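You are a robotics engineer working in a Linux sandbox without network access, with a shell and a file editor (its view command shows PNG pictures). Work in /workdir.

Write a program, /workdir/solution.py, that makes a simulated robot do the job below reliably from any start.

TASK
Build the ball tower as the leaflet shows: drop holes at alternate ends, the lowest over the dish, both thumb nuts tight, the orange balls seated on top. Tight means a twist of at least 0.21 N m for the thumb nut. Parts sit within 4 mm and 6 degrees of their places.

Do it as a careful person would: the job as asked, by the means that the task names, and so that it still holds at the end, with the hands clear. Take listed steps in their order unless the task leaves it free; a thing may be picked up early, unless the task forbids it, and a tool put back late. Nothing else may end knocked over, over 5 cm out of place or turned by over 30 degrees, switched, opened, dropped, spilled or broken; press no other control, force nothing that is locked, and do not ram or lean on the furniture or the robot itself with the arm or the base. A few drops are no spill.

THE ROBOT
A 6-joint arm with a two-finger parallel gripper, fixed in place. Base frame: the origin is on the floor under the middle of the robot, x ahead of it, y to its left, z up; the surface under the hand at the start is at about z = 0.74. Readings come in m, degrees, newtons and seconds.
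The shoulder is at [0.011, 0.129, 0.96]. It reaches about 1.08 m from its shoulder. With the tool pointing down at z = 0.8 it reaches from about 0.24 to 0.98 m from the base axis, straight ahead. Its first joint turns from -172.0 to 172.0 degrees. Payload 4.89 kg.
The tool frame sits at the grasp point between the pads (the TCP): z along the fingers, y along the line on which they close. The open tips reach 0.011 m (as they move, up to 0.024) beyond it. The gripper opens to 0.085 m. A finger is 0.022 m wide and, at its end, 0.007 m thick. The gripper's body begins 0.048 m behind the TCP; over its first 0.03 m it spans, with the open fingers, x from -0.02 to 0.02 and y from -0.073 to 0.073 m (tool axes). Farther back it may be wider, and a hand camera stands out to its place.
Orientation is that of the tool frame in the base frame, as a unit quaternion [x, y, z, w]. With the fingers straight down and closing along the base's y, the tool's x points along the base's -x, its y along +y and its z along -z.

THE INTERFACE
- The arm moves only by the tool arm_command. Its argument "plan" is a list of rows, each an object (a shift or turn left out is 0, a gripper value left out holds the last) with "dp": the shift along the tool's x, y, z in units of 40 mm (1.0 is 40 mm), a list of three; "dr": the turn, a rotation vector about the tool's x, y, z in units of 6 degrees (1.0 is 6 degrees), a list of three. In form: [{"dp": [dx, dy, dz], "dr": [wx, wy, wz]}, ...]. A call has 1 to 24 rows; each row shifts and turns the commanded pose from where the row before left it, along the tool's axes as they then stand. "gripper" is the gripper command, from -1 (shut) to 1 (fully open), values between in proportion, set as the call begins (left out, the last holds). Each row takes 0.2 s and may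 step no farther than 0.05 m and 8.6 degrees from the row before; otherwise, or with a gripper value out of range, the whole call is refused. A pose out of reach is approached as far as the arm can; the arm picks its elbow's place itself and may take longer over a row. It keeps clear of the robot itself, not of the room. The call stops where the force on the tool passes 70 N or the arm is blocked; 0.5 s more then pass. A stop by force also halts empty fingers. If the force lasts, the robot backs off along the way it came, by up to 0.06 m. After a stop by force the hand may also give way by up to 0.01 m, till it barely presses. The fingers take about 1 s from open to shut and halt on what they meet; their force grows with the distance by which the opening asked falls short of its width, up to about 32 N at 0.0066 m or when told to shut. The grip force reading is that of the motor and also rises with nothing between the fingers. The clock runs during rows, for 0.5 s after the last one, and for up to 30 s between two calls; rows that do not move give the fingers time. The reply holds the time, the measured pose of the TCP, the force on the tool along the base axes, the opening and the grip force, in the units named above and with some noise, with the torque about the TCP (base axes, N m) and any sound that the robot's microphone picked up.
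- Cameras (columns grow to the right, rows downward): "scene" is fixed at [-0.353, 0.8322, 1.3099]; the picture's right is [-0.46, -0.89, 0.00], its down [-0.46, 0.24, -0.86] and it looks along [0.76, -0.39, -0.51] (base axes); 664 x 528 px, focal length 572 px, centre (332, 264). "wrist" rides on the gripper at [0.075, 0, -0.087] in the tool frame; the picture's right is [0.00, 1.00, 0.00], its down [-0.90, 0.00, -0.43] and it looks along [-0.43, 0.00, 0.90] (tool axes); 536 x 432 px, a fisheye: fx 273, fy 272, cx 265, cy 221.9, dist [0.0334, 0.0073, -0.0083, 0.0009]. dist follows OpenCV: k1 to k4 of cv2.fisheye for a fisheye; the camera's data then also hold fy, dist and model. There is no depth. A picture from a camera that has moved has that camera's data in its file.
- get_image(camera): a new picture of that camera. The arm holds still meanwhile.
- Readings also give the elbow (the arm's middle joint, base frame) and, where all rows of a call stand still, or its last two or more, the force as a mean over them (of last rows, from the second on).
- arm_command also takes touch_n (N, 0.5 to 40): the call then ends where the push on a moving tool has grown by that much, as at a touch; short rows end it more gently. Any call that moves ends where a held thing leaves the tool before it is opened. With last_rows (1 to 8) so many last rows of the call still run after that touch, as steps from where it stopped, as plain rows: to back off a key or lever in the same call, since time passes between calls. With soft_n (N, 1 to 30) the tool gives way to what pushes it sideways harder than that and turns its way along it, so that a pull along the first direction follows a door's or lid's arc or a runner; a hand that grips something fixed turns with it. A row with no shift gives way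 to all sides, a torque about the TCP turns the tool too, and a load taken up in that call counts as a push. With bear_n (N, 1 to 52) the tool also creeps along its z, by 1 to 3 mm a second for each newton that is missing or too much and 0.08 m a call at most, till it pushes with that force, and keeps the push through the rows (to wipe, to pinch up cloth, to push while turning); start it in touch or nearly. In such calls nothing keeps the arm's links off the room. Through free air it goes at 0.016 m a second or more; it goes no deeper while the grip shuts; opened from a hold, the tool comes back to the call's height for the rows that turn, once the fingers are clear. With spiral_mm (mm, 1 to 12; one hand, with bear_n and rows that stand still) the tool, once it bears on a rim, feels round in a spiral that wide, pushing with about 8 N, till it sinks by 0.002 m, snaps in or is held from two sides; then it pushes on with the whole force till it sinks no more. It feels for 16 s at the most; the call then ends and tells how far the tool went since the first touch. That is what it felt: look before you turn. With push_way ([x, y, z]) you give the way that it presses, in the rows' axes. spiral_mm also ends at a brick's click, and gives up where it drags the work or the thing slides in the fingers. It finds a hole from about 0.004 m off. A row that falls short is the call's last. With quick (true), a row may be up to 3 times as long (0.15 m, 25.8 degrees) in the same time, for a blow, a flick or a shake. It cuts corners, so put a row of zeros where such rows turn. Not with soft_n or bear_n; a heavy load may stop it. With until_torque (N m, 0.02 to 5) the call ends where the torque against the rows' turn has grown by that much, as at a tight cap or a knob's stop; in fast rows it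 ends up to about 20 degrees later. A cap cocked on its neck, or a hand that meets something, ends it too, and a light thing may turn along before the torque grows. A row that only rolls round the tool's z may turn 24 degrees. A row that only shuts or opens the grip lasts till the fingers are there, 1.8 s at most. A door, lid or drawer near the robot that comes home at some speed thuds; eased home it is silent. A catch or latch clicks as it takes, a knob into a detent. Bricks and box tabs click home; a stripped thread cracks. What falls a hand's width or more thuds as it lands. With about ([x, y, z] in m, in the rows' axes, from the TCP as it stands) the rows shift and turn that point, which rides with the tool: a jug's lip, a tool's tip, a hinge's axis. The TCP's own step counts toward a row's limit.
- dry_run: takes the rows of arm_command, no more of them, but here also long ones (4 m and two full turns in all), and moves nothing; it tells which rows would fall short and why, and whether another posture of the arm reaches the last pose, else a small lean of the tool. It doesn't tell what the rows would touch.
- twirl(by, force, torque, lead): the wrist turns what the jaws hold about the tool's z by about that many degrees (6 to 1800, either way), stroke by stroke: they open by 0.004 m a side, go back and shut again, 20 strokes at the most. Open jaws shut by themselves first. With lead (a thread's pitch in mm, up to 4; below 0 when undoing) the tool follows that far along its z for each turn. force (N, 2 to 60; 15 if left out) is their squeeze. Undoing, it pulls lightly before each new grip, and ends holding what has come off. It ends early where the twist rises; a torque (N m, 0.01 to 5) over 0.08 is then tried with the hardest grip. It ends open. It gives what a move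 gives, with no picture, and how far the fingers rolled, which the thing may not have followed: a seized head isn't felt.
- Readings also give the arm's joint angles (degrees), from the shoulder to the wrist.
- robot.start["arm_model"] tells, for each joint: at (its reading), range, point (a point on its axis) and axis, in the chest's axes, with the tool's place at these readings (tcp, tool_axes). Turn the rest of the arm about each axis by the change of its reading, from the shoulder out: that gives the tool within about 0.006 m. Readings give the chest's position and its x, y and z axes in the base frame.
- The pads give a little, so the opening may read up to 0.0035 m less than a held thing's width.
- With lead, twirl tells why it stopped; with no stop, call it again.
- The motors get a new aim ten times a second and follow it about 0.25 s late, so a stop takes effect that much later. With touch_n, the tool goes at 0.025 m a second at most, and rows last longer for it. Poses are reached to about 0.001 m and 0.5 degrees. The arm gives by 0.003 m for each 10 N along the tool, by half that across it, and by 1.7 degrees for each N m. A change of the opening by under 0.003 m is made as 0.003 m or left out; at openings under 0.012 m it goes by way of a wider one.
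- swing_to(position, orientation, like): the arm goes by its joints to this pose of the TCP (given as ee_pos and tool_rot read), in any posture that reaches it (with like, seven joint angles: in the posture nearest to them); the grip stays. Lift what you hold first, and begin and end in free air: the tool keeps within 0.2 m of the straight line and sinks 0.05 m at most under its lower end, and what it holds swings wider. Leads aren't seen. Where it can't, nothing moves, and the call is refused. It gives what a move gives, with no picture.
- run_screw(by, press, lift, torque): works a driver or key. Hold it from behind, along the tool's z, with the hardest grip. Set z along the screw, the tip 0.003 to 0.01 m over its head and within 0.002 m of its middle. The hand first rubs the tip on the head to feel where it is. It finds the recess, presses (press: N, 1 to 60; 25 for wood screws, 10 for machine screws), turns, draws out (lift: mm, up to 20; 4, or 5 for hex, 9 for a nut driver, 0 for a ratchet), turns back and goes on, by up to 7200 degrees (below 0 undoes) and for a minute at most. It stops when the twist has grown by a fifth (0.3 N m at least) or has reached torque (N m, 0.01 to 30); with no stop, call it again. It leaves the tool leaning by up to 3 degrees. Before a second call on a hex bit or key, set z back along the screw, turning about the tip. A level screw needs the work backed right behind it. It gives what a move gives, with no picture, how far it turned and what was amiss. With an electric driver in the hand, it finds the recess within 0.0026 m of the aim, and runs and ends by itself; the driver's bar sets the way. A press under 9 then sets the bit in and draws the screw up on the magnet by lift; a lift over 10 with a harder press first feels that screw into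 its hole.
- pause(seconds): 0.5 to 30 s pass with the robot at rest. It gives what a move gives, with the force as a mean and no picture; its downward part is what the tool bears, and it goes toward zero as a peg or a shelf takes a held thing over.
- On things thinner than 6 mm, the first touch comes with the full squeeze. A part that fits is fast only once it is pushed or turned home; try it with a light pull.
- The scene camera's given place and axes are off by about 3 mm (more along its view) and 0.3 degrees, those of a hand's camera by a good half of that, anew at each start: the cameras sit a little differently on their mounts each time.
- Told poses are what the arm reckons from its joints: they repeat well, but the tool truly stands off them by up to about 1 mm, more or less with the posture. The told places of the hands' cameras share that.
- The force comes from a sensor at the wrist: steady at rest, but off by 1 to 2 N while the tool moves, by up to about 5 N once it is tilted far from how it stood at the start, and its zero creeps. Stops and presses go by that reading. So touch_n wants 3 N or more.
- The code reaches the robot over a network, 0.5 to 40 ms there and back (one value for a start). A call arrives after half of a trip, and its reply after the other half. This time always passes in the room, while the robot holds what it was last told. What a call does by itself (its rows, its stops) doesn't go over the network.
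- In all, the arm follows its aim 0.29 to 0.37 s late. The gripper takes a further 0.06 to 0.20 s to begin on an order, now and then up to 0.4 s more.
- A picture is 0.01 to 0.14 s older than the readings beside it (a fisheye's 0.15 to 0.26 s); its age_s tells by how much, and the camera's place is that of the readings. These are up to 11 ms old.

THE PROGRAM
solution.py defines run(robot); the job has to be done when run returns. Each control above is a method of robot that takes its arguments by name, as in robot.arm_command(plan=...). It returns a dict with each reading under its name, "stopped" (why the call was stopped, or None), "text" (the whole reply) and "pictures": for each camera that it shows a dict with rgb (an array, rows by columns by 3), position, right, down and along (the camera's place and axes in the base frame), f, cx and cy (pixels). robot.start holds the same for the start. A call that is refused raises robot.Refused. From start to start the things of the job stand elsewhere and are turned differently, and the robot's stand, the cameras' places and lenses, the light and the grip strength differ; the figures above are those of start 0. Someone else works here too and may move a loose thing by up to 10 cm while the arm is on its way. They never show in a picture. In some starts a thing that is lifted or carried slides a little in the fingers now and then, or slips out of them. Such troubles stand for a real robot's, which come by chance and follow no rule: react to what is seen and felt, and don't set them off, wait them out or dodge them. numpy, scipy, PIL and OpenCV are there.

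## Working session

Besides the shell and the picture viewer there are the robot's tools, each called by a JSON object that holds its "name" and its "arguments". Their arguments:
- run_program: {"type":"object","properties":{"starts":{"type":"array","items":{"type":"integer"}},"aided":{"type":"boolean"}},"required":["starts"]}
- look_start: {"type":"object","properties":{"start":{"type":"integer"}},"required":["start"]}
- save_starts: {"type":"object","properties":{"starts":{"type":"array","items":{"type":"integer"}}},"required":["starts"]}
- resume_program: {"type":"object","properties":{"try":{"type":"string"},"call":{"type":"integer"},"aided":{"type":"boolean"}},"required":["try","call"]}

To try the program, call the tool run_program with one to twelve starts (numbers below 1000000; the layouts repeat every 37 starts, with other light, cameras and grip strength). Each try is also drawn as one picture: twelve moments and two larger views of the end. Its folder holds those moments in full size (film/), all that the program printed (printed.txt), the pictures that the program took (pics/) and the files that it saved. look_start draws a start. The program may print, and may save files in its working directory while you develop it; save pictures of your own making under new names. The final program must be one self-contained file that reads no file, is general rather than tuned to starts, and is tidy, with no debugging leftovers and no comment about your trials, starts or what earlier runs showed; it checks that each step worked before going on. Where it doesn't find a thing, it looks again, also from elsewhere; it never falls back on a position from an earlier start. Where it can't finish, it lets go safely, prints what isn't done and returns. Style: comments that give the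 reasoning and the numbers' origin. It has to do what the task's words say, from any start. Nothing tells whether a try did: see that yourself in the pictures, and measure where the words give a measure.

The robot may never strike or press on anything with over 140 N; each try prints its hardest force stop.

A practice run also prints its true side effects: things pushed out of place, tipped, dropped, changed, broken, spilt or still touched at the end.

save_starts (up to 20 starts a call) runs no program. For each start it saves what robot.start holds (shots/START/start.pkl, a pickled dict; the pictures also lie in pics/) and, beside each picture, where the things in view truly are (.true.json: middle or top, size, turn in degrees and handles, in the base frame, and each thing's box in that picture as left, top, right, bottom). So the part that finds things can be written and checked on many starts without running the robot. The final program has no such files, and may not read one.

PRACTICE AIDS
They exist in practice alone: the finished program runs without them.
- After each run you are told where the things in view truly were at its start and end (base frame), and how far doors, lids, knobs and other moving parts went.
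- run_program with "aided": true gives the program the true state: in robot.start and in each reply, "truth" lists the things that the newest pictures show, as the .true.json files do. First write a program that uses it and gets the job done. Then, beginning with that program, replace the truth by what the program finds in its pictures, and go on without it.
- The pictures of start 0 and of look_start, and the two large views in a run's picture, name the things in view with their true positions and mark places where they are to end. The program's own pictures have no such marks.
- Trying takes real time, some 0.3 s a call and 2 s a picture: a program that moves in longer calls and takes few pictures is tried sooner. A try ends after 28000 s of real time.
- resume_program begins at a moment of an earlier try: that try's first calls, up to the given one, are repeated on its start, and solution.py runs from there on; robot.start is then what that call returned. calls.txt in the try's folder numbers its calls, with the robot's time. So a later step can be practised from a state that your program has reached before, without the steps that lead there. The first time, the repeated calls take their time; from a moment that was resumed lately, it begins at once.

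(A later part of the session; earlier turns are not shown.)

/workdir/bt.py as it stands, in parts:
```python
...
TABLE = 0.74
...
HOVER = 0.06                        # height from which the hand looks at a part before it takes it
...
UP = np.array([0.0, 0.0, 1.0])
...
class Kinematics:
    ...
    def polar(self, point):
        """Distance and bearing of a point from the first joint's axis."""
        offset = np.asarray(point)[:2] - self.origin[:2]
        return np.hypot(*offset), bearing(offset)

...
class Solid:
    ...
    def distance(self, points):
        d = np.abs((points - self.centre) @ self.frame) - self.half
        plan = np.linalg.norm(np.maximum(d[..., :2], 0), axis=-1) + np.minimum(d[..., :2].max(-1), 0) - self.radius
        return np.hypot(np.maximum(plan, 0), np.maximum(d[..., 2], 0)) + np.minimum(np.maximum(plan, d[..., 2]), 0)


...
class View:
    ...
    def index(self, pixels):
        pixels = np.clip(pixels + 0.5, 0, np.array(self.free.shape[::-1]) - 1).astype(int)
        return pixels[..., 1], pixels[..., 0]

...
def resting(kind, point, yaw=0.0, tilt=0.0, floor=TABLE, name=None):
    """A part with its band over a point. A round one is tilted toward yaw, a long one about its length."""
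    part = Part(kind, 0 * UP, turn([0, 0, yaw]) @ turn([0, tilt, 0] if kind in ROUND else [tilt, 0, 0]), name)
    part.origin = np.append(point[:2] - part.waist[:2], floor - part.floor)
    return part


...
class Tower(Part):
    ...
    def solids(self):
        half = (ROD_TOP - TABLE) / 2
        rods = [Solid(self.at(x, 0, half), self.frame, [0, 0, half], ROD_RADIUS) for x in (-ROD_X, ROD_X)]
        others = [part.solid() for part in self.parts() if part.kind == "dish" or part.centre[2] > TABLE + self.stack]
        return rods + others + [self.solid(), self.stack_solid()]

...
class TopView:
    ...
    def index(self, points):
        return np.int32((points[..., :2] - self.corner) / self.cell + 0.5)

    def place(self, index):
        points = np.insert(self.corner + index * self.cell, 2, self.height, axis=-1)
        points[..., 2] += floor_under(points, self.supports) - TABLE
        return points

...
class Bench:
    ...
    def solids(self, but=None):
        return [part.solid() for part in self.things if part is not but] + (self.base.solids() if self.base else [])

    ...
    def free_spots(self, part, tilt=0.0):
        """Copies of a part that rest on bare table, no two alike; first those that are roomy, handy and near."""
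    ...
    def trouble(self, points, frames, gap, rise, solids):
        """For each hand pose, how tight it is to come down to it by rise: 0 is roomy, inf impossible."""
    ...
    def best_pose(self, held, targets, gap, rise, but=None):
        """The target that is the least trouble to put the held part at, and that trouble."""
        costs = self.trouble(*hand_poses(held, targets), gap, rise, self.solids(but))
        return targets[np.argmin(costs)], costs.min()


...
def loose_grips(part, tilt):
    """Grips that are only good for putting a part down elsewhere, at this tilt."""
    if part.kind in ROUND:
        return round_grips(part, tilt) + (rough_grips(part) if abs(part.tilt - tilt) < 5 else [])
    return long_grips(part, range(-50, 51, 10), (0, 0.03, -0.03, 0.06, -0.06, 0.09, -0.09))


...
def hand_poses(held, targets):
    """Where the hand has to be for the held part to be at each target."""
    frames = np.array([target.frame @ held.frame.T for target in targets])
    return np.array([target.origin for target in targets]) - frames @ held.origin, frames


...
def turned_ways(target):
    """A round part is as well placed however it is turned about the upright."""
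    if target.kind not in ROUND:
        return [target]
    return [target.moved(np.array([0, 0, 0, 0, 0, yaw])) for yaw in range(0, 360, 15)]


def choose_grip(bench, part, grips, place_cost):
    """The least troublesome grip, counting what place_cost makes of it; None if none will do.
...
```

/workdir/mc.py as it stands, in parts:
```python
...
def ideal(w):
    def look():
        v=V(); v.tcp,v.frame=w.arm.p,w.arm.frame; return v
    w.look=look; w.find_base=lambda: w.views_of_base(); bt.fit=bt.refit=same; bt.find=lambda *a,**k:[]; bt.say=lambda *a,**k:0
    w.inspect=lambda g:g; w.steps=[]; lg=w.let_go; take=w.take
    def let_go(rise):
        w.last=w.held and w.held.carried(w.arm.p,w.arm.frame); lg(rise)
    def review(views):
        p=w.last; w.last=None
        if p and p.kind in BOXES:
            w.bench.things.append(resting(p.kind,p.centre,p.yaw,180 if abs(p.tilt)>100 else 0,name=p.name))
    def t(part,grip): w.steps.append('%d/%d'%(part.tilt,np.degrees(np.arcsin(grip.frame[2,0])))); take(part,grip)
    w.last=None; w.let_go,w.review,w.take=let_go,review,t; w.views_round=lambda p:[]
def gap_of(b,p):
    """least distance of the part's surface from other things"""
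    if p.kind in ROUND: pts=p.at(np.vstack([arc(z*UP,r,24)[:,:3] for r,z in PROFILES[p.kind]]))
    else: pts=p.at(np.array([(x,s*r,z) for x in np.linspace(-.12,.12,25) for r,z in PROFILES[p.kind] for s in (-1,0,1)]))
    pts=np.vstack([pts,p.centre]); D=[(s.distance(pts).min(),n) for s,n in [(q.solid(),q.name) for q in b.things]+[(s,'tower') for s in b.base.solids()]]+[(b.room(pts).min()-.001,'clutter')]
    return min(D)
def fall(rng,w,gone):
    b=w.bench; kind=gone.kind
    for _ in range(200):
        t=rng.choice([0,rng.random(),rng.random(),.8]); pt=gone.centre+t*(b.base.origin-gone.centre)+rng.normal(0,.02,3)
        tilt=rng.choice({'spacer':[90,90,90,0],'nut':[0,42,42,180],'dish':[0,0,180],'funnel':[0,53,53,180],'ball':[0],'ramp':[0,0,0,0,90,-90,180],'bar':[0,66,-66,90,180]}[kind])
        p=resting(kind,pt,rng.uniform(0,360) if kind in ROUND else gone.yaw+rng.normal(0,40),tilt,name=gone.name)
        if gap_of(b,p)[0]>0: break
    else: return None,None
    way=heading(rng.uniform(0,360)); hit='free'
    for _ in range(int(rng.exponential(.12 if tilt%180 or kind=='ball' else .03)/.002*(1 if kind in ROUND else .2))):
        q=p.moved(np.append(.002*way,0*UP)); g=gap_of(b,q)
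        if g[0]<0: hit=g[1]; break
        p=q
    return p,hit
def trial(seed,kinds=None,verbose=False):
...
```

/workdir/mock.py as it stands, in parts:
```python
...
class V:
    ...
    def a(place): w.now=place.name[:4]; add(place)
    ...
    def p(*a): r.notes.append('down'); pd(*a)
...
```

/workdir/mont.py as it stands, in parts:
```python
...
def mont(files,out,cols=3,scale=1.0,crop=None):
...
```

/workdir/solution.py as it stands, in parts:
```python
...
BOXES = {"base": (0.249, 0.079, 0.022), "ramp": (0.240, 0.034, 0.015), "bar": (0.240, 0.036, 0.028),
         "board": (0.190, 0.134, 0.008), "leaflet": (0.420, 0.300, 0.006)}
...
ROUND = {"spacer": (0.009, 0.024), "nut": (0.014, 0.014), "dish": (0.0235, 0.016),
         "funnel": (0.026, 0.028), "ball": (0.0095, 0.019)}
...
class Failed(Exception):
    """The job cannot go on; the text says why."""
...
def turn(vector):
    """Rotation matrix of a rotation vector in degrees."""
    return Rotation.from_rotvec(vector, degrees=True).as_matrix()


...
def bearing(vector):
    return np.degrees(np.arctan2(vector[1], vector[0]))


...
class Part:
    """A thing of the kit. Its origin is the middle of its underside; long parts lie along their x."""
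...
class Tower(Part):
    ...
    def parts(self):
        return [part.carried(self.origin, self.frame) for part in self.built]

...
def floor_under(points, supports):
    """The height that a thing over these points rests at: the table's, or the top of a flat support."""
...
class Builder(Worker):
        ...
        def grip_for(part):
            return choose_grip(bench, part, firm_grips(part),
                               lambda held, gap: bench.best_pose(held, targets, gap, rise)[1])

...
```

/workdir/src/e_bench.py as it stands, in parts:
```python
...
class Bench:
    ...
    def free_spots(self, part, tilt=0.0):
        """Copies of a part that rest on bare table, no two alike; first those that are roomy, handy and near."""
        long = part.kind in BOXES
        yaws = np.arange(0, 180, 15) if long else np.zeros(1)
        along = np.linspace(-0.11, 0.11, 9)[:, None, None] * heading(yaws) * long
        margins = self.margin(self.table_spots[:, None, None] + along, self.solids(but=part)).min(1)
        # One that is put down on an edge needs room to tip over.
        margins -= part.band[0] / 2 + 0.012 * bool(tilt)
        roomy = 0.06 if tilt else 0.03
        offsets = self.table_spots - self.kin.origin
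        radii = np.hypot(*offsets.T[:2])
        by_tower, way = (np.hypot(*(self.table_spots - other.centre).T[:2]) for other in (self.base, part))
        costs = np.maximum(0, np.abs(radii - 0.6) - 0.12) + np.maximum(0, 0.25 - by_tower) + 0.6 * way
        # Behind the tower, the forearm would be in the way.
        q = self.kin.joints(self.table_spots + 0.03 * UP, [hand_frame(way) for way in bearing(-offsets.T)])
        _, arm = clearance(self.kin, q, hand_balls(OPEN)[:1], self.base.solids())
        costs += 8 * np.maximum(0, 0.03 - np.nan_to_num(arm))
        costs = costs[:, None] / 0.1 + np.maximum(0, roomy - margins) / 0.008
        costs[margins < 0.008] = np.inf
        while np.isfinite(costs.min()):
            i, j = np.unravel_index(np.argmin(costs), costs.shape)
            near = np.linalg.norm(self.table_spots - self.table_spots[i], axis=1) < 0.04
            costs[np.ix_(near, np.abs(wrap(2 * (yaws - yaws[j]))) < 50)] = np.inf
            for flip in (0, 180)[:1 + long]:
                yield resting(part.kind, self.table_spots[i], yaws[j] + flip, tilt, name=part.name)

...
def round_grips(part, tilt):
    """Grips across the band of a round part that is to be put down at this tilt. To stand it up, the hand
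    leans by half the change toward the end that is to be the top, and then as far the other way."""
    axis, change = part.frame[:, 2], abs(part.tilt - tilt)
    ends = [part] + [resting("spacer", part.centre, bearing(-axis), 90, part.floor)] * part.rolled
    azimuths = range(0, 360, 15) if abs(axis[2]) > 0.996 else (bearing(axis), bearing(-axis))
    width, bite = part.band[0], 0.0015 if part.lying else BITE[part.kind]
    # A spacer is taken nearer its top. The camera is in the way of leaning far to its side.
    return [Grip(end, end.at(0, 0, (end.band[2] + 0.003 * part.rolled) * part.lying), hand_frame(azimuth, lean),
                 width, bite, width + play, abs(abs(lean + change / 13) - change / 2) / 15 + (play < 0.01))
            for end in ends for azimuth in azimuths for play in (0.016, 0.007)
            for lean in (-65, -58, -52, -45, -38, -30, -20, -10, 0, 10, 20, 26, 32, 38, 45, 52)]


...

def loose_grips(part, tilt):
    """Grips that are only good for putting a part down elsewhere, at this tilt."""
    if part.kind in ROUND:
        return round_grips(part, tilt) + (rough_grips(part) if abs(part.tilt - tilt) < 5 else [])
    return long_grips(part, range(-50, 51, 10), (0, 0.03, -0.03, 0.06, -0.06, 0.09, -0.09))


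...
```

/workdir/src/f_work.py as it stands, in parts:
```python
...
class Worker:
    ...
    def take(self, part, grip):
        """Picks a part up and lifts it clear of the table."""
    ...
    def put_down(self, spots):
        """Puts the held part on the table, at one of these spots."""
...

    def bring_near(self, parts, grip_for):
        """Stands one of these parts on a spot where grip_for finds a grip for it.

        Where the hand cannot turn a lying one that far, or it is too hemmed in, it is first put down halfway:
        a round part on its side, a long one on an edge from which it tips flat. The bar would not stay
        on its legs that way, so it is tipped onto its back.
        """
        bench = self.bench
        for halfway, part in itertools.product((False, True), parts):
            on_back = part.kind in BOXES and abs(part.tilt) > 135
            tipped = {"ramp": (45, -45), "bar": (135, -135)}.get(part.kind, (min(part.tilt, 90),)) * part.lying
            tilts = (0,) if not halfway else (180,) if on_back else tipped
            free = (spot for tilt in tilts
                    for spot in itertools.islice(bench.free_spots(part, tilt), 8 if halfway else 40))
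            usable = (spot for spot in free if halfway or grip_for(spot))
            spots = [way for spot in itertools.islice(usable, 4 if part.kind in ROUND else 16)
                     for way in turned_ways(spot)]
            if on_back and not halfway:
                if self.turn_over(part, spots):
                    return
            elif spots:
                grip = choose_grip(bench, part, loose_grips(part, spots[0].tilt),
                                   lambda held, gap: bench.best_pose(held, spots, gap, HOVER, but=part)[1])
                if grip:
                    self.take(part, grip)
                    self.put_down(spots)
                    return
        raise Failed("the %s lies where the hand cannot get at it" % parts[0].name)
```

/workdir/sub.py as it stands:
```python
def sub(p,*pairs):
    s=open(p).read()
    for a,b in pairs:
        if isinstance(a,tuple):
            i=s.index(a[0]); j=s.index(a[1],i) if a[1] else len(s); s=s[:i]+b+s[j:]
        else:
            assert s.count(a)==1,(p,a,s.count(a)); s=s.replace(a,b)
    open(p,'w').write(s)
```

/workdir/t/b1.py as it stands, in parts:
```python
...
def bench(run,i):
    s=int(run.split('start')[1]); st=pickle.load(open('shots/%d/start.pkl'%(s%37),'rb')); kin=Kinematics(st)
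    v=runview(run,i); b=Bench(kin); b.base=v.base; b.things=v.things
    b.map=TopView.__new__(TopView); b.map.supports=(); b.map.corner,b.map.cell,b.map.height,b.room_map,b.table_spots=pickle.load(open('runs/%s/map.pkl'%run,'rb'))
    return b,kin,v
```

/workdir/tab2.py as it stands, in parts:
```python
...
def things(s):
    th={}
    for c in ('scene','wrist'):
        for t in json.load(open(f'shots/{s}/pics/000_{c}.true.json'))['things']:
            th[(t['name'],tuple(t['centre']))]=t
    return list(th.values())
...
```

```bash
cd /workdir && python3 - <<'E'
from sub import sub
sub('mc.py',('''            w.bench.things.append(resting(p.kind,p.centre,p.yaw,180 if abs(p.tilt)>100 else 0,name=p.name))''','''            w.bench.things.append(resting(p.kind,w.about,p.yaw,180 if abs(p.tilt)>100 and not w.turning else 0,name=p.name))
    to=w.turn_over; w.turning=False
    def turn_over(*a):
        w.turning=True; r=to(*a); w.turning=False; return r
    def views_round(p): w.about=p; return []'''),('w.views_round=lambda p:[]','w.views_round=views_round; w.turn_over=turn_over'))
E
cat > t/m3.py <<'E'
import sys; sys.path.insert(0,'/workdir')
from mc import *
for seed in eval(sys.argv[1]):
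    w=trial(seed,sys.argv[2:],True); b=w.bench; p=w.fallen; print('==',seed,p.name,round(p.tilt),'r %.2f az %.0f'%w.kin.polar(p.centre),'tower r %.2f az %.0f'%w.kin.polar(b.base.origin),'stack %.0f'%(b.base.stack*1000),gap_of(b,p))
    for tilt in (0,min(p.tilt,90),p.tilt):
        spots=[way for s in itertools.islice(b.free_spots(p,tilt),4) for way in turned_ways(s)]
        G=loose_grips(p,tilt); g=choose_grip(b,p,G,lambda held,gap:0)
        T=np.full(len(G),np.inf)
        for op in {g.opening for g in G}:
            I=[i for i,x in enumerate(G) if x.opening==op]; T[I]=b.trouble(np.array([G[i].point for i in I]),np.array([G[i].frame for i in I]),op,HOVER,b.solids(but=p))
        ok=[x for x,t in zip(G,T) if np.isfinite(t)]
        g2=choose_grip(b,p,G,lambda held,gap:b.best_pose(held,spots,gap,HOVER,but=p)[1])
        print('  tilt',round(tilt),'grips',len(ok),'/',len(G),'leans',sorted({int(round(np.degrees(np.arcsin(x.frame[2,0])))) for x in ok}),'with put',g2 is not None,'spots r',[round(w.kin.polar(s.origin)[0],2) for s in spots[::24]])
E
export OMP_NUM_THREADS=1; python3 t/m3.py "(10,14,50,100,126,184,29,53)" > /tmp/a.txt & python3 t/m3.py "(41,163,178,64,194,220,51,89)" > /tmp/b.txt; wait; cat /tmp/a.txt /tmp/b.txt | sed 's/np.float64//g'
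```

```text
== 10 funnel 180 r 0.72 az 58 tower r 0.44 az 29 stack 206 ((-0.014), 'funnel')
  tilt 0 grips 354 / 768 leans [-45, -38, -32, -26, -20, -10, 0, 10, 20, 30, 38, 45, 52, 58, 65] with put False spots r [(0.73), (0.74), (0.72), (0.76)]
  tilt 90 grips 354 / 768 leans [-45, -38, -32, -26, -20, -10, 0, 10, 20, 30, 38, 45, 52, 58, 65] with put False spots r [(0.71), (0.7), (0.68), (0.74)]
  tilt 180 grips 710 / 1368 leans [-45, -40, -38, -32, -26, -20, -10, 0, 10, 20, 30, 38, 40, 45, 52, 58, 65] with put True spots r [(0.73), (0.72), (0.7), (0.76)]
== 14 nut 180 r 0.65 az -53 tower r 0.56 az -49 stack 206 ((-0.007), 'nut')
  tilt 0 grips 144 / 768 leans [-45, -38, -32, -26, -20, -10, 20, 30, 38, 45, 52, 58, 65] with put False spots r [(0.69), (0.65), (0.6), (0.69)]
  tilt 90 grips 144 / 768 leans [-45, -38, -32, -26, -20, -10, 20, 30, 38, 45, 52, 58, 65] with put False spots r [(0.69), (0.65), (0.6), (0.69)]
  tilt 180 grips 261 / 1368 leans [-45, -40, -38, -32, -26, -20, -10, 20, 30, 38, 40, 45, 52, 58, 65] with put True spots r [(0.69), (0.65), (0.6), (0.69)]
== 50 nut 180 r 0.69 az 30 tower r 0.44 az 29 stack 206 ((-0.007), 'nut')
  tilt 0 grips 382 / 768 leans [-45, -38, -32, -26, -20, -10, 0, 10, 20, 30, 38, 45, 52, 58, 65] with put False spots r [(0.71), (0.69), (0.72), (0.72)]
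  tilt 90 grips 382 / 768 leans [-45, -38, -32, -26, -20, -10, 0, 10, 20, 30, 38, 45, 52, 58, 65] with put False spots r [(0.7), (0.68), (0.71), (0.73)]
  tilt 180 grips 763 / 1368 leans [-45, -40, -38, -32, -26, -20, -10, 0, 10, 20, 30, 38, 40, 45, 52, 58, 65] with put True spots r [(0.71), (0.69), (0.72), (0.74)]
== 100 nut 180 r 0.50 az 45 tower r 0.44 az 29 stack 206 ((-0.007), 'nut')
  tilt 0 grips 186 / 768 leans [-45, -38, -32, -26, -20, -10, 10, 20, 30, 38, 45, 52, 58, 65] with put False spots r [(0.49), (0.49), (0.72), (0.73)]
  tilt 90 grips 186 / 768 leans [-45, -38, -32, -26, -20, -10, 10, 20, 30, 38, 45, 52, 58, 65] with put False spots r [(0.71), (0.72), (0.67), (0.71)]
  tilt 180 grips 322 / 1368 leans [-45, -40, -38, -32, -26, -20, -10, 10, 20, 30, 38, 40, 45, 52, 58, 65] with put True spots r [(0.72), (0.73), (0.68), (0.72)]
== 126 dish 180 r 0.88 az 66 tower r 0.73 az 45 stack 22 ((-0.008), 'dish')
  tilt 0 grips 20 / 768 leans [-38, -32, -26, 30, 38, 45, 52] with put False spots r [(0.71), (0.66), (0.61), (0.63)]
  tilt 90 grips 20 / 768 leans [-38, -32, -26, 30, 38, 45, 52] with put False spots r [(0.58), (0.61), (0.55), (0.62)]
  tilt 180 grips 48 / 1368 leans [-40, -38, -32, -26, 0, 30, 38, 40, 45, 52] with put True spots r [(0.59), (0.62), (0.56), (0.62)]
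== 184 dish 180 r 0.71 az 61 tower r 0.51 az 52 stack 22 ((-0.008), 'dish')
  tilt 0 grips 0 / 768 leans [] with put False spots r [(0.63), (0.67), (0.72), (0.81)]
  tilt 90 grips 0 / 768 leans [] with put False spots r [(0.83), (0.78), (0.67), (0.62)]
  tilt 180 grips 0 / 1368 leans [] with put False spots r [(0.83), (0.78), (0.67), (0.63)]
== 29 dish 180 r 0.75 az 64 tower r 0.57 az 45 stack 22 ((-0.008), 'dish')
  tilt 0 grips 304 / 768 leans [-45, -38, -32, -26, -20, -10, 0, 10, 20, 30, 38, 45, 52, 58] with put False spots r [(0.77), (0.78), (0.57), (0.6)]
  tilt 90 grips 304 / 768 leans [-45, -38, -32, -26, -20, -10, 0, 10, 20, 30, 38, 45, 52, 58] with put False spots r [(0.45), (0.54), (0.41), (0.49)]
  tilt 180 grips 637 / 1368 leans [-45, -40, -38, -32, -26, -20, -10, 0, 10, 20, 30, 38, 40, 45, 52, 58] with put True spots r [(0.45), (0.54), (0.42), (0.49)]
== 53 dish 180 r 0.77 az 49 tower r 0.66 az 15 stack 22 ((-0.008), 'dish')
  tilt 0 grips 0 / 768 leans [] with put False spots r [(0.64), (0.61), (0.62), (0.62)]
  tilt 90 grips 0 / 768 leans [] with put False spots r [(0.57), (0.57), (0.57), (0.54)]
  tilt 180 grips 0 / 1368 leans [] with put False spots r [(0.57), (0.58), (0.57), (0.55)]
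== 41 funnel 180 r 0.71 az -64 tower r 0.54 az -66 stack 206 ((-0.014), 'funnel')
  tilt 0 grips 131 / 768 leans [-45, -38, -32, -26, -20, -10, 10, 20, 30, 38, 45, 52, 58, 65] with put False spots r [(0.72), (0.72), (0.71), (0.76)]
  tilt 90 grips 131 / 768 leans [-45, -38, -32, -26, -20, -10, 10, 20, 30, 38, 45, 52, 58, 65] with put False spots r [(0.73), (0.72), (0.7), (0.77)]
  tilt 180 grips 243 / 1368 leans [-45, -40, -38, -32, -26, -20, -10, 10, 20, 30, 38, 40, 45, 52, 58, 65] with put True spots r [(0.73), (0.72), (0.7), (0.78)]
== 163 nut 180 r 0.75 az 57 tower r 0.58 az 40 stack 206 ((-0.007), 'nut')
  tilt 0 grips 232 / 768 leans [-45, -38, -32, -26, -20, -10, 0, 10, 20, 30, 38, 45, 52, 58, 65] with put False spots r [(0.77), (0.78), (0.77), (0.75)]
  tilt 90 grips 232 / 768 leans [-45, -38, -32, -26, -20, -10, 0, 10, 20, 30, 38, 45, 52, 58, 65] with put False spots r [(0.77), (0.43), (0.43), (0.7)]
  tilt 180 grips 465 / 1368 leans [-45, -40, -38, -32, -26, -20, -10, 0, 10, 20, 30, 38, 40, 45, 52, 58, 65] with put True spots r [(0.77), (0.44), (0.43), (0.71)]
== 178 nut 180 r 0.84 az 51 tower r 0.62 az 41 stack 206 ((-0.007), 'nut')
  tilt 0 grips 102 / 768 leans [-45, -38, -32, -26, -20, -10, 10, 20, 30, 38, 45, 52, 58, 65] with put False spots r [(0.63), (0.55), (0.58), (0.55)]
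  tilt 90 grips 102 / 768 leans [-45, -38, -32, -26, -20, -10, 10, 20, 30, 38, 45, 52, 58, 65] with put False spots r [(0.54), (0.71), (0.83), (0.72)]
  tilt 180 grips 175 / 1368 leans [-45, -40, -38, -32, -26, -20, -10, 10, 20, 30, 38, 40, 45, 52, 58, 65] with put True spots r [(0.55), (0.72), (0.84), (0.72)]
== 64 ball 0 r 0.66 az 74 tower r 0.43 az 44 stack 206 ((-0.0095), 'ball')
  tilt 0 grips 0 / 1368 leans [] with put False spots r [(0.56), (0.55), (0.73), (0.74)]
  tilt 0 grips 0 / 1368 leans [] with put False spots r [(0.56), (0.55), (0.73), (0.74)]
  tilt 0 grips 0 / 1368 leans [] with put False spots r [(0.56), (0.55), (0.73), (0.74)]
== 194 ball 0 r 0.65 az 66 tower r 0.57 az 45 stack 206 ((-0.0095), 'ball')
  tilt 0 grips 0 / 1368 leans [] with put False spots r [(0.54), (0.57), (0.53), (0.5)]
  tilt 0 grips 0 / 1368 leans [] with put False spots r [(0.54), (0.57), (0.53), (0.5)]
  tilt 0 grips 0 / 1368 leans [] with put False spots r [(0.54), (0.57), (0.53), (0.5)]
== 220 ball 0 r 0.61 az 70 tower r 0.51 az 31 stack 206 ((-0.0095), 'ball')
  tilt 0 grips 0 / 1368 leans [] with put False spots r [(0.49), (0.72), (0.74), (0.46)]
  tilt 0 grips 0 / 1368 leans [] with put False spots r [(0.49), (0.72), (0.74), (0.46)]
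  tilt 0 grips 0 / 1368 leans [] with put False spots r [(0.49), (0.72), (0.74), (0.46)]
== 51 ball 0 r 0.72 az 61 tower r 0.63 az 40 stack 206 ((-0.0095), 'ball')
  tilt 0 grips 0 / 1368 leans [] with put False spots r [(0.57), (0.57), (0.72), (0.53)]
  tilt 0 grips 0 / 1368 leans [] with put False spots r [(0.57), (0.57), (0.72), (0.53)]
  tilt 0 grips 0 / 1368 leans [] with put False spots r [(0.57), (0.57), (0.72), (0.53)]
== 89 spacer 90 r 0.91 az 57 tower r 0.55 az 42 stack 139 ((-0.009), 'spacer')
  tilt 0 grips 7 / 128 leans [-20, -10, 0, 10, 20] with put False spots r [(0.78), (0.81), (0.86), (0.86)]
  tilt 90 grips 25 / 728 leans [-20, -10, 0, 10, 20] with put True spots r [(0.76), (0.74), (0.54), (0.77)]
  tilt 90 grips 25 / 728 leans [-20, -10, 0, 10, 20] with put True spots r [(0.76), (0.74), (0.54), (0.77)]
```

```bash
cd /workdir && cat > t/m4.py <<'E'
import sys; sys.path.insert(0,'/workdir')
from mc import *
ims=[]
for seed in eval(sys.argv[1]):
    w=trial(seed,sys.argv[2:],True); b=w.bench; p=w.fallen
    im=np.repeat(np.uint8(np.clip(b.room_map*40000,90,220))[...,None],3,2); cells=np.argwhere(b.room_map>-1); P=b.map.place(cells)
    for s in b.solids():
        for z in (.005,.02):
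            m=s.distance(P*[1,1,0]+(TABLE+z)*UP)<0; im[tuple(cells[m].T)]=(200,120,0)
    for q in b.table_spots: im[tuple(b.map.index(q))]=(0,120,0)
    cv2.circle(im,tuple(int(x) for x in b.map.index(p.centre)[::-1]),8,(0,0,255),2); cv2.circle(im,tuple(int(x) for x in b.map.index(w.kin.origin)[::-1]),12,(0,255,255),-1)
    im=cv2.resize(im,(400,400),interpolation=cv2.INTER_AREA); cv2.putText(im,'%d %s'%(seed,p.name),(5,20),0,.7,(255,0,255),2); ims.append(im)
mont(ims,'v/a.png',4)
E
python3 t/m4.py "(64,194,220,51,184,53,10,89)"
```

```text
(no output)
```

View /workdir/v/a.png

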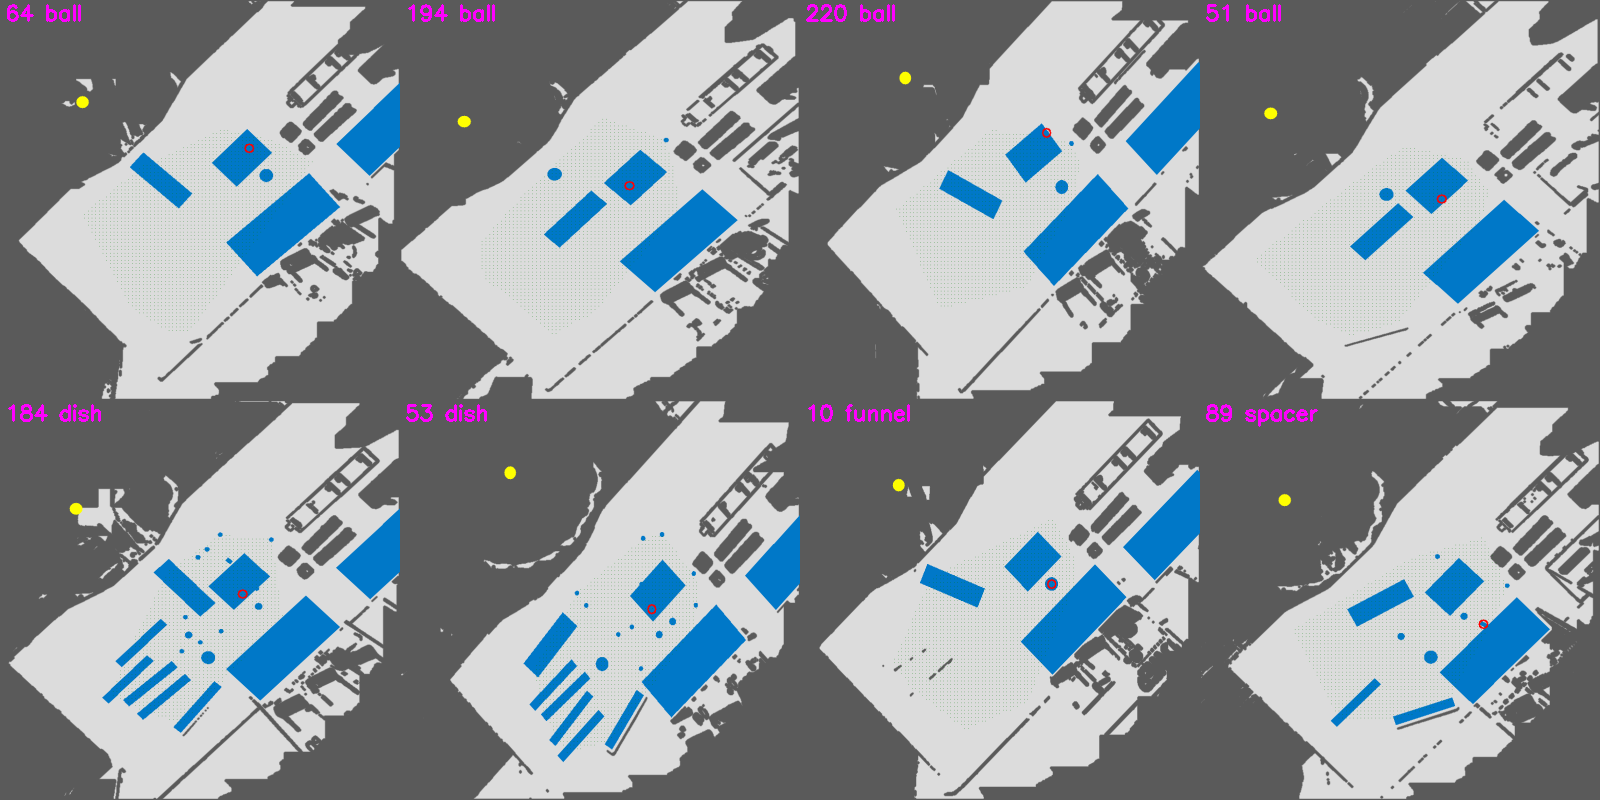

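```bash
cd /workdir && python3 - <<'E'
from sub import sub
sub('mc.py',
('''    pts=np.vstack([pts,p.centre]); D=[(s.distance(pts).min(),n)''','''    pts=np.vstack([pts,p.centre]); pts[:,2]=np.maximum(pts[:,2],p.floor+.002); pts=np.vstack([pts,pts*[1,1,0]+np.clip(pts[:,2:],0,p.floor+.02)*UP]); D=[(s.distance(pts).min(),n)'''),
('''        p=resting(kind,pt,rng.uniform(0,360) if kind in ROUND else gone.yaw+rng.normal(0,40),tilt,name=gone.name)
''','''        floor=float(floor_under(pt,[q for q in b.things if q.kind=='board'])) if kind in ROUND else TABLE
        p=resting(kind,pt,rng.uniform(0,360) if kind in ROUND else gone.yaw+rng.normal(0,40),tilt,floor,name=gone.name)
'''),
('''    for _ in range(int(rng.exponential(''','''    for _ in range(int((floor<TABLE+.001)*rng.exponential('''))
sub('src/e_bench.py',
('''        while np.isfinite(costs.min()):
            i, j = np.unravel_index(np.argmin(costs), costs.shape)
            near = np.linalg.norm(self.table_spots - self.table_spots[i], axis=1) < 0.04
''','''        apart = 0.04
        while np.isfinite(costs.min()):
            i, j = np.unravel_index(np.argmin(costs), costs.shape)
            near = np.linalg.norm(self.table_spots - self.table_spots[i], axis=1) < apart
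            # Spots side by side share their faults, so the later ones are spread over the whole bench.
            apart += 0.001 if long else 0.006
'''))
old=open('src/f_work.py').read(); i=old.index('    def bring_near(')
new='''    def spots_for(self, part, tilt, count, grip_for):
        """Up to so many spots at which a part can be put down at this tilt, and be taken on from there."""
        def can_turn_on(spot):
            grips = [grip for grip in round_grips(spot, max(0, tilt - 90)) if grip.cost < 1]
            return choose_grip(self.bench, part, grips, lambda held, gap: 0)

        free = itertools.islice(self.bench.free_spots(part, tilt), 60)
        spots = itertools.islice((spot for spot in free if tilt or grip_for(spot)), count)
        return [way for spot in spots for way in turned_ways(spot)
                if part.kind in BOXES or not tilt or can_turn_on(way)]

    def bring_near(self, parts, grip_for):
        """Stands one of these parts on a spot where grip_for finds a grip for it, or gets it a step nearer to that."""
        bench = self.bench
        for step, count, part in itertools.product(range(3), (4, 16), parts):
            for tilts in next_tilts(part)[step:step + 1]:
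                each = count * (4 if part.kind in BOXES else 1) // len(tilts)
                spots = [spot for tilt in tilts for spot in self.spots_for(part, tilt, each, grip_for)]
                if part.kind in BOXES and abs(part.tilt) > 135 and not step:
                    if self.turn_over(part, spots):
                        return
                elif spots:
                    grip = choose_grip(bench, part, loose_grips(part, tilts[0]),
                                       lambda held, gap: bench.best_pose(held, spots, gap, HOVER, but=part)[1])
                    if grip:
                        self.take(part, grip)
                        self.put_down(spots)
                        return
        raise Failed("the %s lies where the hand cannot get at it" % parts[0].name)
'''
open('src/f_work.py','w').write(old[:i]+new)
sub('src/e_bench.py',
('''def loose_grips(part, tilt):''','''def next_tilts(part):
    """Groups of tilts at which to put a part down next, the best first.

    Where the hand cannot stand a lying part up, or it is too hemmed in, it is first put down halfway: a
    round part on its side, a long one on an edge from which it tips flat. The bar would not stay on its
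    legs that way, so it is tipped onto its back. One that is upside down may have to be moved as it is.
    """
    if not part.lying:
        return [(0,)]
    if part.kind in ROUND:
        return [(0,), (min(part.tilt, 90),)] + [(part.tilt,)] * int(part.tilt > 135)
    return [(0,), (180,) if abs(part.tilt) > 135 else (45, -45) if part.kind == "ramp" else (135, -135)]


def loose_grips(part, tilt):'''))
E
./build.sh t/dev.py t/e9.py; cp final_072.py solution.py
export OMP_NUM_THREADS=1 OPENBLAS_NUM_THREADS=1; time (timeout 500 python3 mc.py "range(0,600,2)" > /tmp/mc0.txt 2>&1 & timeout 500 python3 mc.py "range(1,600,2)" > /tmp/mc1.txt 2>&1; wait); cat /tmp/mc[01].txt | wc -l; cat /tmp/mc[01].txt | grep -v ' ok ' | cut -c1-170; cat /tmp/mc[01].txt | grep ' ok ' | grep 'near -\|short\|REF' | cut -c1-170 | head
```

```text
123
10 L28 k18 funnel 180 free r0.72 [-364. -157.] FAILED the funnel cannot be gripped so that it can be built in 78s 180/0 180/-38 89/0 89/0 89/0 89/0 89/0
50 L28 k14 nut 180 free r0.69 [-204.  145.] FAILED the nut cannot be gripped so that it can be built in 183s 180/10 180/0 180/0 180/0 180/0 180/0 180/0
52 L36 k11 spacer 90 tower r0.79 [133. -19.] FAILED the spacer lies where the hand cannot get at it 21s
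18 L33 k7 spacer 90 free r0.77 [-201. -178.] ok 2s 89/-26 0/0 near -2/55@
real	8m20.010s
user	16m30.546s
sys	0m1.115s
```

```bash
cd /workdir && wc -l /tmp/mc[01].txt; tail -2 /tmp/mc0.txt /tmp/mc1.txt; cat /tmp/mc[01].txt | awk '{for(i=1;i<=NF;i++) if($i ~ /^[0-9]+s$/ && $i+0>14) print}' | cut -c1-150
cat > t/m5.py <<'E'
import sys; sys.path.insert(0,'/workdir')
from mc import *
w=trial(int(sys.argv[1]),[],True); b=w.bench; p=w.fallen; tilt=float(sys.argv[2])
G=[g for g in loose_grips(p,tilt)]
for s in itertools.islice(b.free_spots(p,tilt),16):
    ways=turned_ways(s); out=[]
    for lean in (-65,-58,-52,-45,-38,38,45,52):
        g=[g for g in G if abs(np.degrees(np.arcsin(g.frame[2,0]))-lean)<1][0]
        out.append(int(np.isfinite(b.trouble(*hand_poses(g.held,ways),g.opening,HOVER,b.solids(but=p))).sum()))
    nx=[sum(1 for g in round_grips(x,max(0,tilt-90)) if g.cost<1 and np.isfinite(b.trouble(g.point[None],g.frame[None],g.opening,HOVER,b.solids(but=p))[0])) for x in ways[::3]]
    print('r %.2f az %.0f'%w.kin.polar(s.origin),out,nx)
E
python3 t/m5.py 50 90
```

```text
  42 /tmp/mc0.txt
  81 /tmp/mc1.txt
 123 total
10 L28 k18 funnel 180 free r0.72 [-364. -157.] FAILED the funnel cannot be gripped so that it can be built in 78s 180/0 180/-38 89/0 89/0 89/0 89/0 89
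14 L13 k15 nut 180 free r0.65 [54. 79.] ok 32s 180/29 180/-45 89/-38 0/0
22 L28 k6 yellow 90 green r0.94 [-331.  371.] ok 19s 89/19 0/6
26 L32 k9 green 90 free r0.56 [240.  13.] ok 15s 89/0 0/0
32 L33 k3 red 90 free r0.72 [-126.  233.] ok 21s 89/0 0/6
38 L2 k9 green 90 free r0.56 [-42. 145.] ok 16s 89/0 0/0
48 L12 k7 spacer 90 green r0.60 [ 136. -108.] ok 19s 89/0 89/52 0/-6
50 L28 k14 nut 180 free r0.69 [-204.  145.] FAILED the nut cannot be gripped so that it can be built in 183s 180/10 180/0 180/0 180/0 180/0 180/0 180/
52 L36 k11 spacer 90 tower r0.79 [133. -19.] FAILED the spacer lies where the hand cannot get at it 21s
80 L34 k13 bar -66 free r0.77 [143.  55.] ok 16s -66/0 180/-38 0/0
27 L0 k13 bar -66 clutter r0.80 [ 99. 162.] ok 15s -66/0 180/-38 0/0
29 L35 k0 dish 180 free r0.65 [-185.   59.] ok 30s 180/52 89/52 0/12
37 L16 k13 bar 90 free r0.96 [-158.  232.] ok 17s 89/0 180/-38 0/0 near 2/115@
41 L24 k18 funnel 180 free r0.71 [-163.  -48.] ok 41s 180/19 180/-38 89/-26 0/0
43 L18 k12 blue -90 free r0.65 [216. -20.] ok 15s -89/-10 0/0
53 L27 k0 dish 180 free r0.75 [-394.  214.] ok 32s 180/-38 89/-38 0/12
73 L31 k9 green 90 free r0.51 [ 98. 222.] ok 17s 89/0 0/0
111 L17 k2 spacer 90 tower r0.50 [ 64. -54.] ok 15s 89/0 89/-38 0/0
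121 L3 k12 blue -90 free r0.97 [-273. -229.] ok 15s -89/-19 0/0
131 L15 k12 blue 90 free r0.83 [ 180. -164.] ok 15s 89/0 0/0
151 L26 k9 green 90 free r0.70 [ 33. 231.] ok 17s 89/0 0/0tail: option used in invalid context -- 2
Traceback (most recent call last):
  File "/workdir/t/m5.py", line 8, in <module>
    g=[g for g in G if abs(np.degrees(np.arcsin(g.frame[2,0]))-lean)<1][0]
      ~~~~~~~~~~~~~~~~~~~~~~~~~~~~~~~~~~~~~~~~~~~~~~~~~~~~~~~~~~~~~~~~~^^^
IndexError: list index out of range
```

```bash
cd /workdir && sed -i 's/for lean in (-65,-58,-52,-45,-38,38,45,52)/for lean in (65,58,52,45,38,-38,-45,-52)/' t/m5.py && python3 t/m5.py 50 90;  python3 t/m4.py "(50,52,14,41)"
```

```text
r 0.70 az 31 [0, 0, 0, 0, 0, 0, 0, 0] [6, 6, 11, 9, 6, 6, 11, 9]
r 0.68 az 28 [0, 0, 0, 0, 0, 0, 0, 0] [7, 6, 15, 9, 7, 7, 15, 9]
r 0.73 az 28 [0, 0, 0, 0, 0, 0, 0, 0] [4, 4, 11, 10, 4, 4, 11, 11]
r 0.74 az 33 [0, 0, 0, 0, 0, 0, 0, 0] [4, 2, 9, 10, 4, 4, 9, 10]
r 0.64 az 24 [0, 0, 0, 0, 0, 0, 0, 0] [6, 8, 17, 9, 6, 8, 17, 9]
r 0.75 az 24 [0, 0, 0, 0, 0, 0, 0, 0] [2, 10, 15, 11, 2, 10, 15, 13]
r 0.79 az 30 [0, 0, 0, 0, 0, 0, 0, 0] [1, 4, 10, 11, 1, 3, 10, 11]
r 0.61 az 19 [0, 0, 0, 0, 0, 0, 0, 0] [5, 9, 13, 9, 5, 9, 13, 9]
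r 0.79 az 20 [0, 0, 0, 0, 0, 0, 0, 0] [6, 9, 17, 13, 4, 9, 17, 14]
r 0.56 az 4 [0, 0, 0, 0, 0, 0, 0, 0] [6, 18, 11, 9, 6, 18, 11, 9]
r 0.69 az 38 [0, 0, 0, 0, 0, 0, 0, 0] [7, 0, 2, 10, 8, 0, 2, 10]
r 0.84 az 34 [0, 0, 0, 0, 0, 0, 0, 0] [0, 2, 9, 6, 0, 2, 9, 6]
r 0.84 az 24 [0, 0, 0, 0, 0, 0, 0, 0] [6, 8, 10, 8, 6, 8, 11, 9]
r 0.82 az 14 [0, 0, 0, 0, 0, 0, 0, 0] [4, 8, 16, 10, 4, 8, 17, 9]
r 0.52 az 15 [0, 0, 0, 0, 0, 0, 0, 0] [5, 16, 9, 9, 5, 16, 9, 9]
r 0.61 az 30 [0, 0, 0, 0, 0, 0, 0, 0] [9, 9, 10, 9, 9, 9, 10, 9]
```

View /workdir/v/a.png

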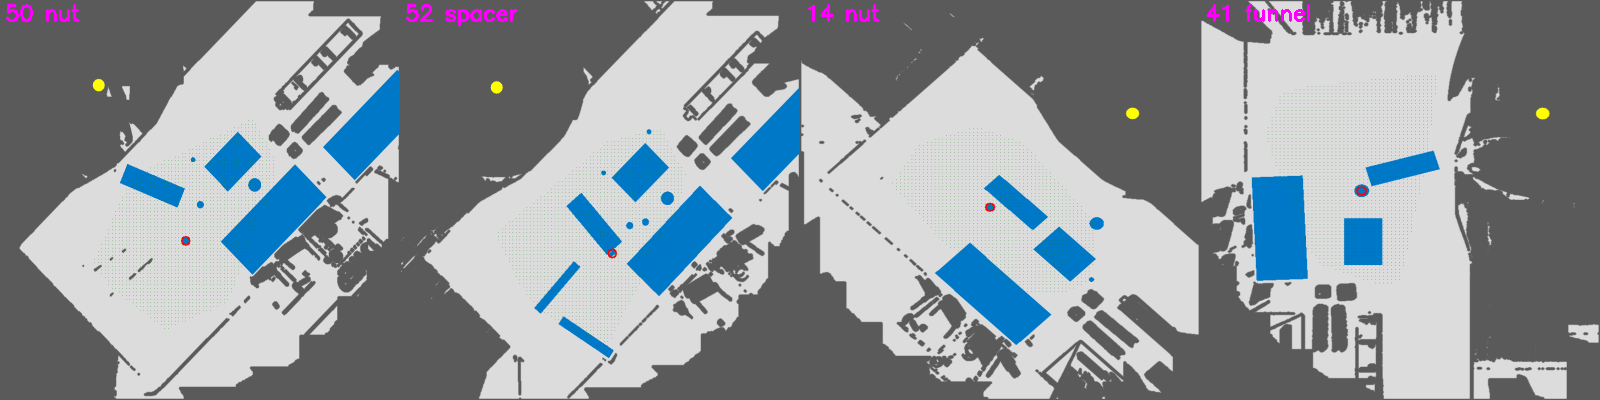

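```bash
cd /workdir && python3 - <<'E'
from sub import sub
sub('src/e_bench.py',
('''    ends = [part] + [resting("spacer", part.centre, bearing(-axis), 90, part.floor)] * part.rolled
    azimuths = range(0, 360, 15) if abs(axis[2]) > 0.996 else (bearing(axis), bearing(-axis))
''','''    # It is the same all round, so one with its axis upright may count as tipped in any direction.
    ways = np.arange(0, 360, 15) if abs(axis[2]) > 0.996 else [bearing(axis)]
    ends = [(Part(part.kind, part.origin, turn([0, 0, way]) @ turn([0, part.tilt, 0]), part.name), way) for way in ways]
    ends += [(resting("spacer", part.centre, bearing(-axis), 90, part.floor), bearing(-axis))] * part.rolled
'''),
('''            for end in ends for azimuth in azimuths for play in (0.016, 0.007)
''','''            for end, way in ends for azimuth in (way, way + 180)[:1 + part.lying] for play in (0.016, 0.007)
'''))
E
./build.sh t/dev.py t/e9.py; cp final_072.py solution.py
export OMP_NUM_THREADS=1 OPENBLAS_NUM_THREADS=1; time (timeout 300 python3 mc.py "(10,14,100,126,184,178,134)" > /tmp/mc0.txt 2>&1 & timeout 300 python3 mc.py "(50,29,41,53,163,89,109)" > /tmp/mc1.txt 2>&1; wait); cat /tmp/mc[01].txt | cut -c1-170
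```

```text
10 L28 k18 funnel 180 free r0.72 [-364. -157.] FAILED the funnel cannot be gripped so that it can be built in 43s 180/-38 89/0 89/0 89/0 89/0 89/0 89/0
14 L13 k15 nut 180 free r0.65 [54. 79.] ok 5s 180/52 89/52 0/0
100 L28 k15 nut 180 free r0.50 [-116.  -82.] FAILED the nut cannot be gripped so that it can be built in 20s 180/52 89/0 89/0 89/0 89/0 89/0 89/0
126 L4 k0 dish 180 free r0.89 [-294.  111.] ok 23s 180/-38 89/52 0/12
184 L7 k0 dish 180 free r0.68 [-144. -117.] ok 22s 180/-38 89/-45 0/12
178 L20 k14 nut 180 free r0.84 [251. -21.] FAILED the nut cannot be gripped so that it can be built in 20s 180/52 89/0 89/0 89/0 89/0 89/0 89/0
134 L28 k18 funnel 180 free r0.55 [-165.  -81.] FAILED the funnel cannot be gripped so that it can be built in 44s 180/-38 89/0 89/0 89/0 89/0 89/0 89/0
50 L28 k14 nut 180 free r0.69 [-204.  145.] ok 6s 180/52 89/-32 0/0
29 L35 k0 dish 180 free r0.65 [-185.   59.] ok 24s 180/-38 89/-45 0/12
41 L24 k18 funnel 180 free r0.71 [-163.  -48.] FAILED the funnel cannot be gripped so that it can be built in 42s 180/52 89/0 89/0 89/0 89/0 89/0 89/0
53 L27 k0 dish 180 free r0.75 [-394.  214.] ok 27s 180/-38 89/-45 0/12
163 L14 k15 nut 180 free r0.75 [-203.  158.] ok 8s 180/52 89/0 89/52 0/0
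89 L32 k10 spacer 90 leaflet r0.91 [-306.  263.] ok 10s 89/-10 89/-32 0/0 near 2/31@
109 L20 k10 spacer 90 nut r0.84 [250. -18.] ok 11s 89/10 89/-32 0/0
real	2m58.460s
user	5m5.896s
sys	0m0.202s
```

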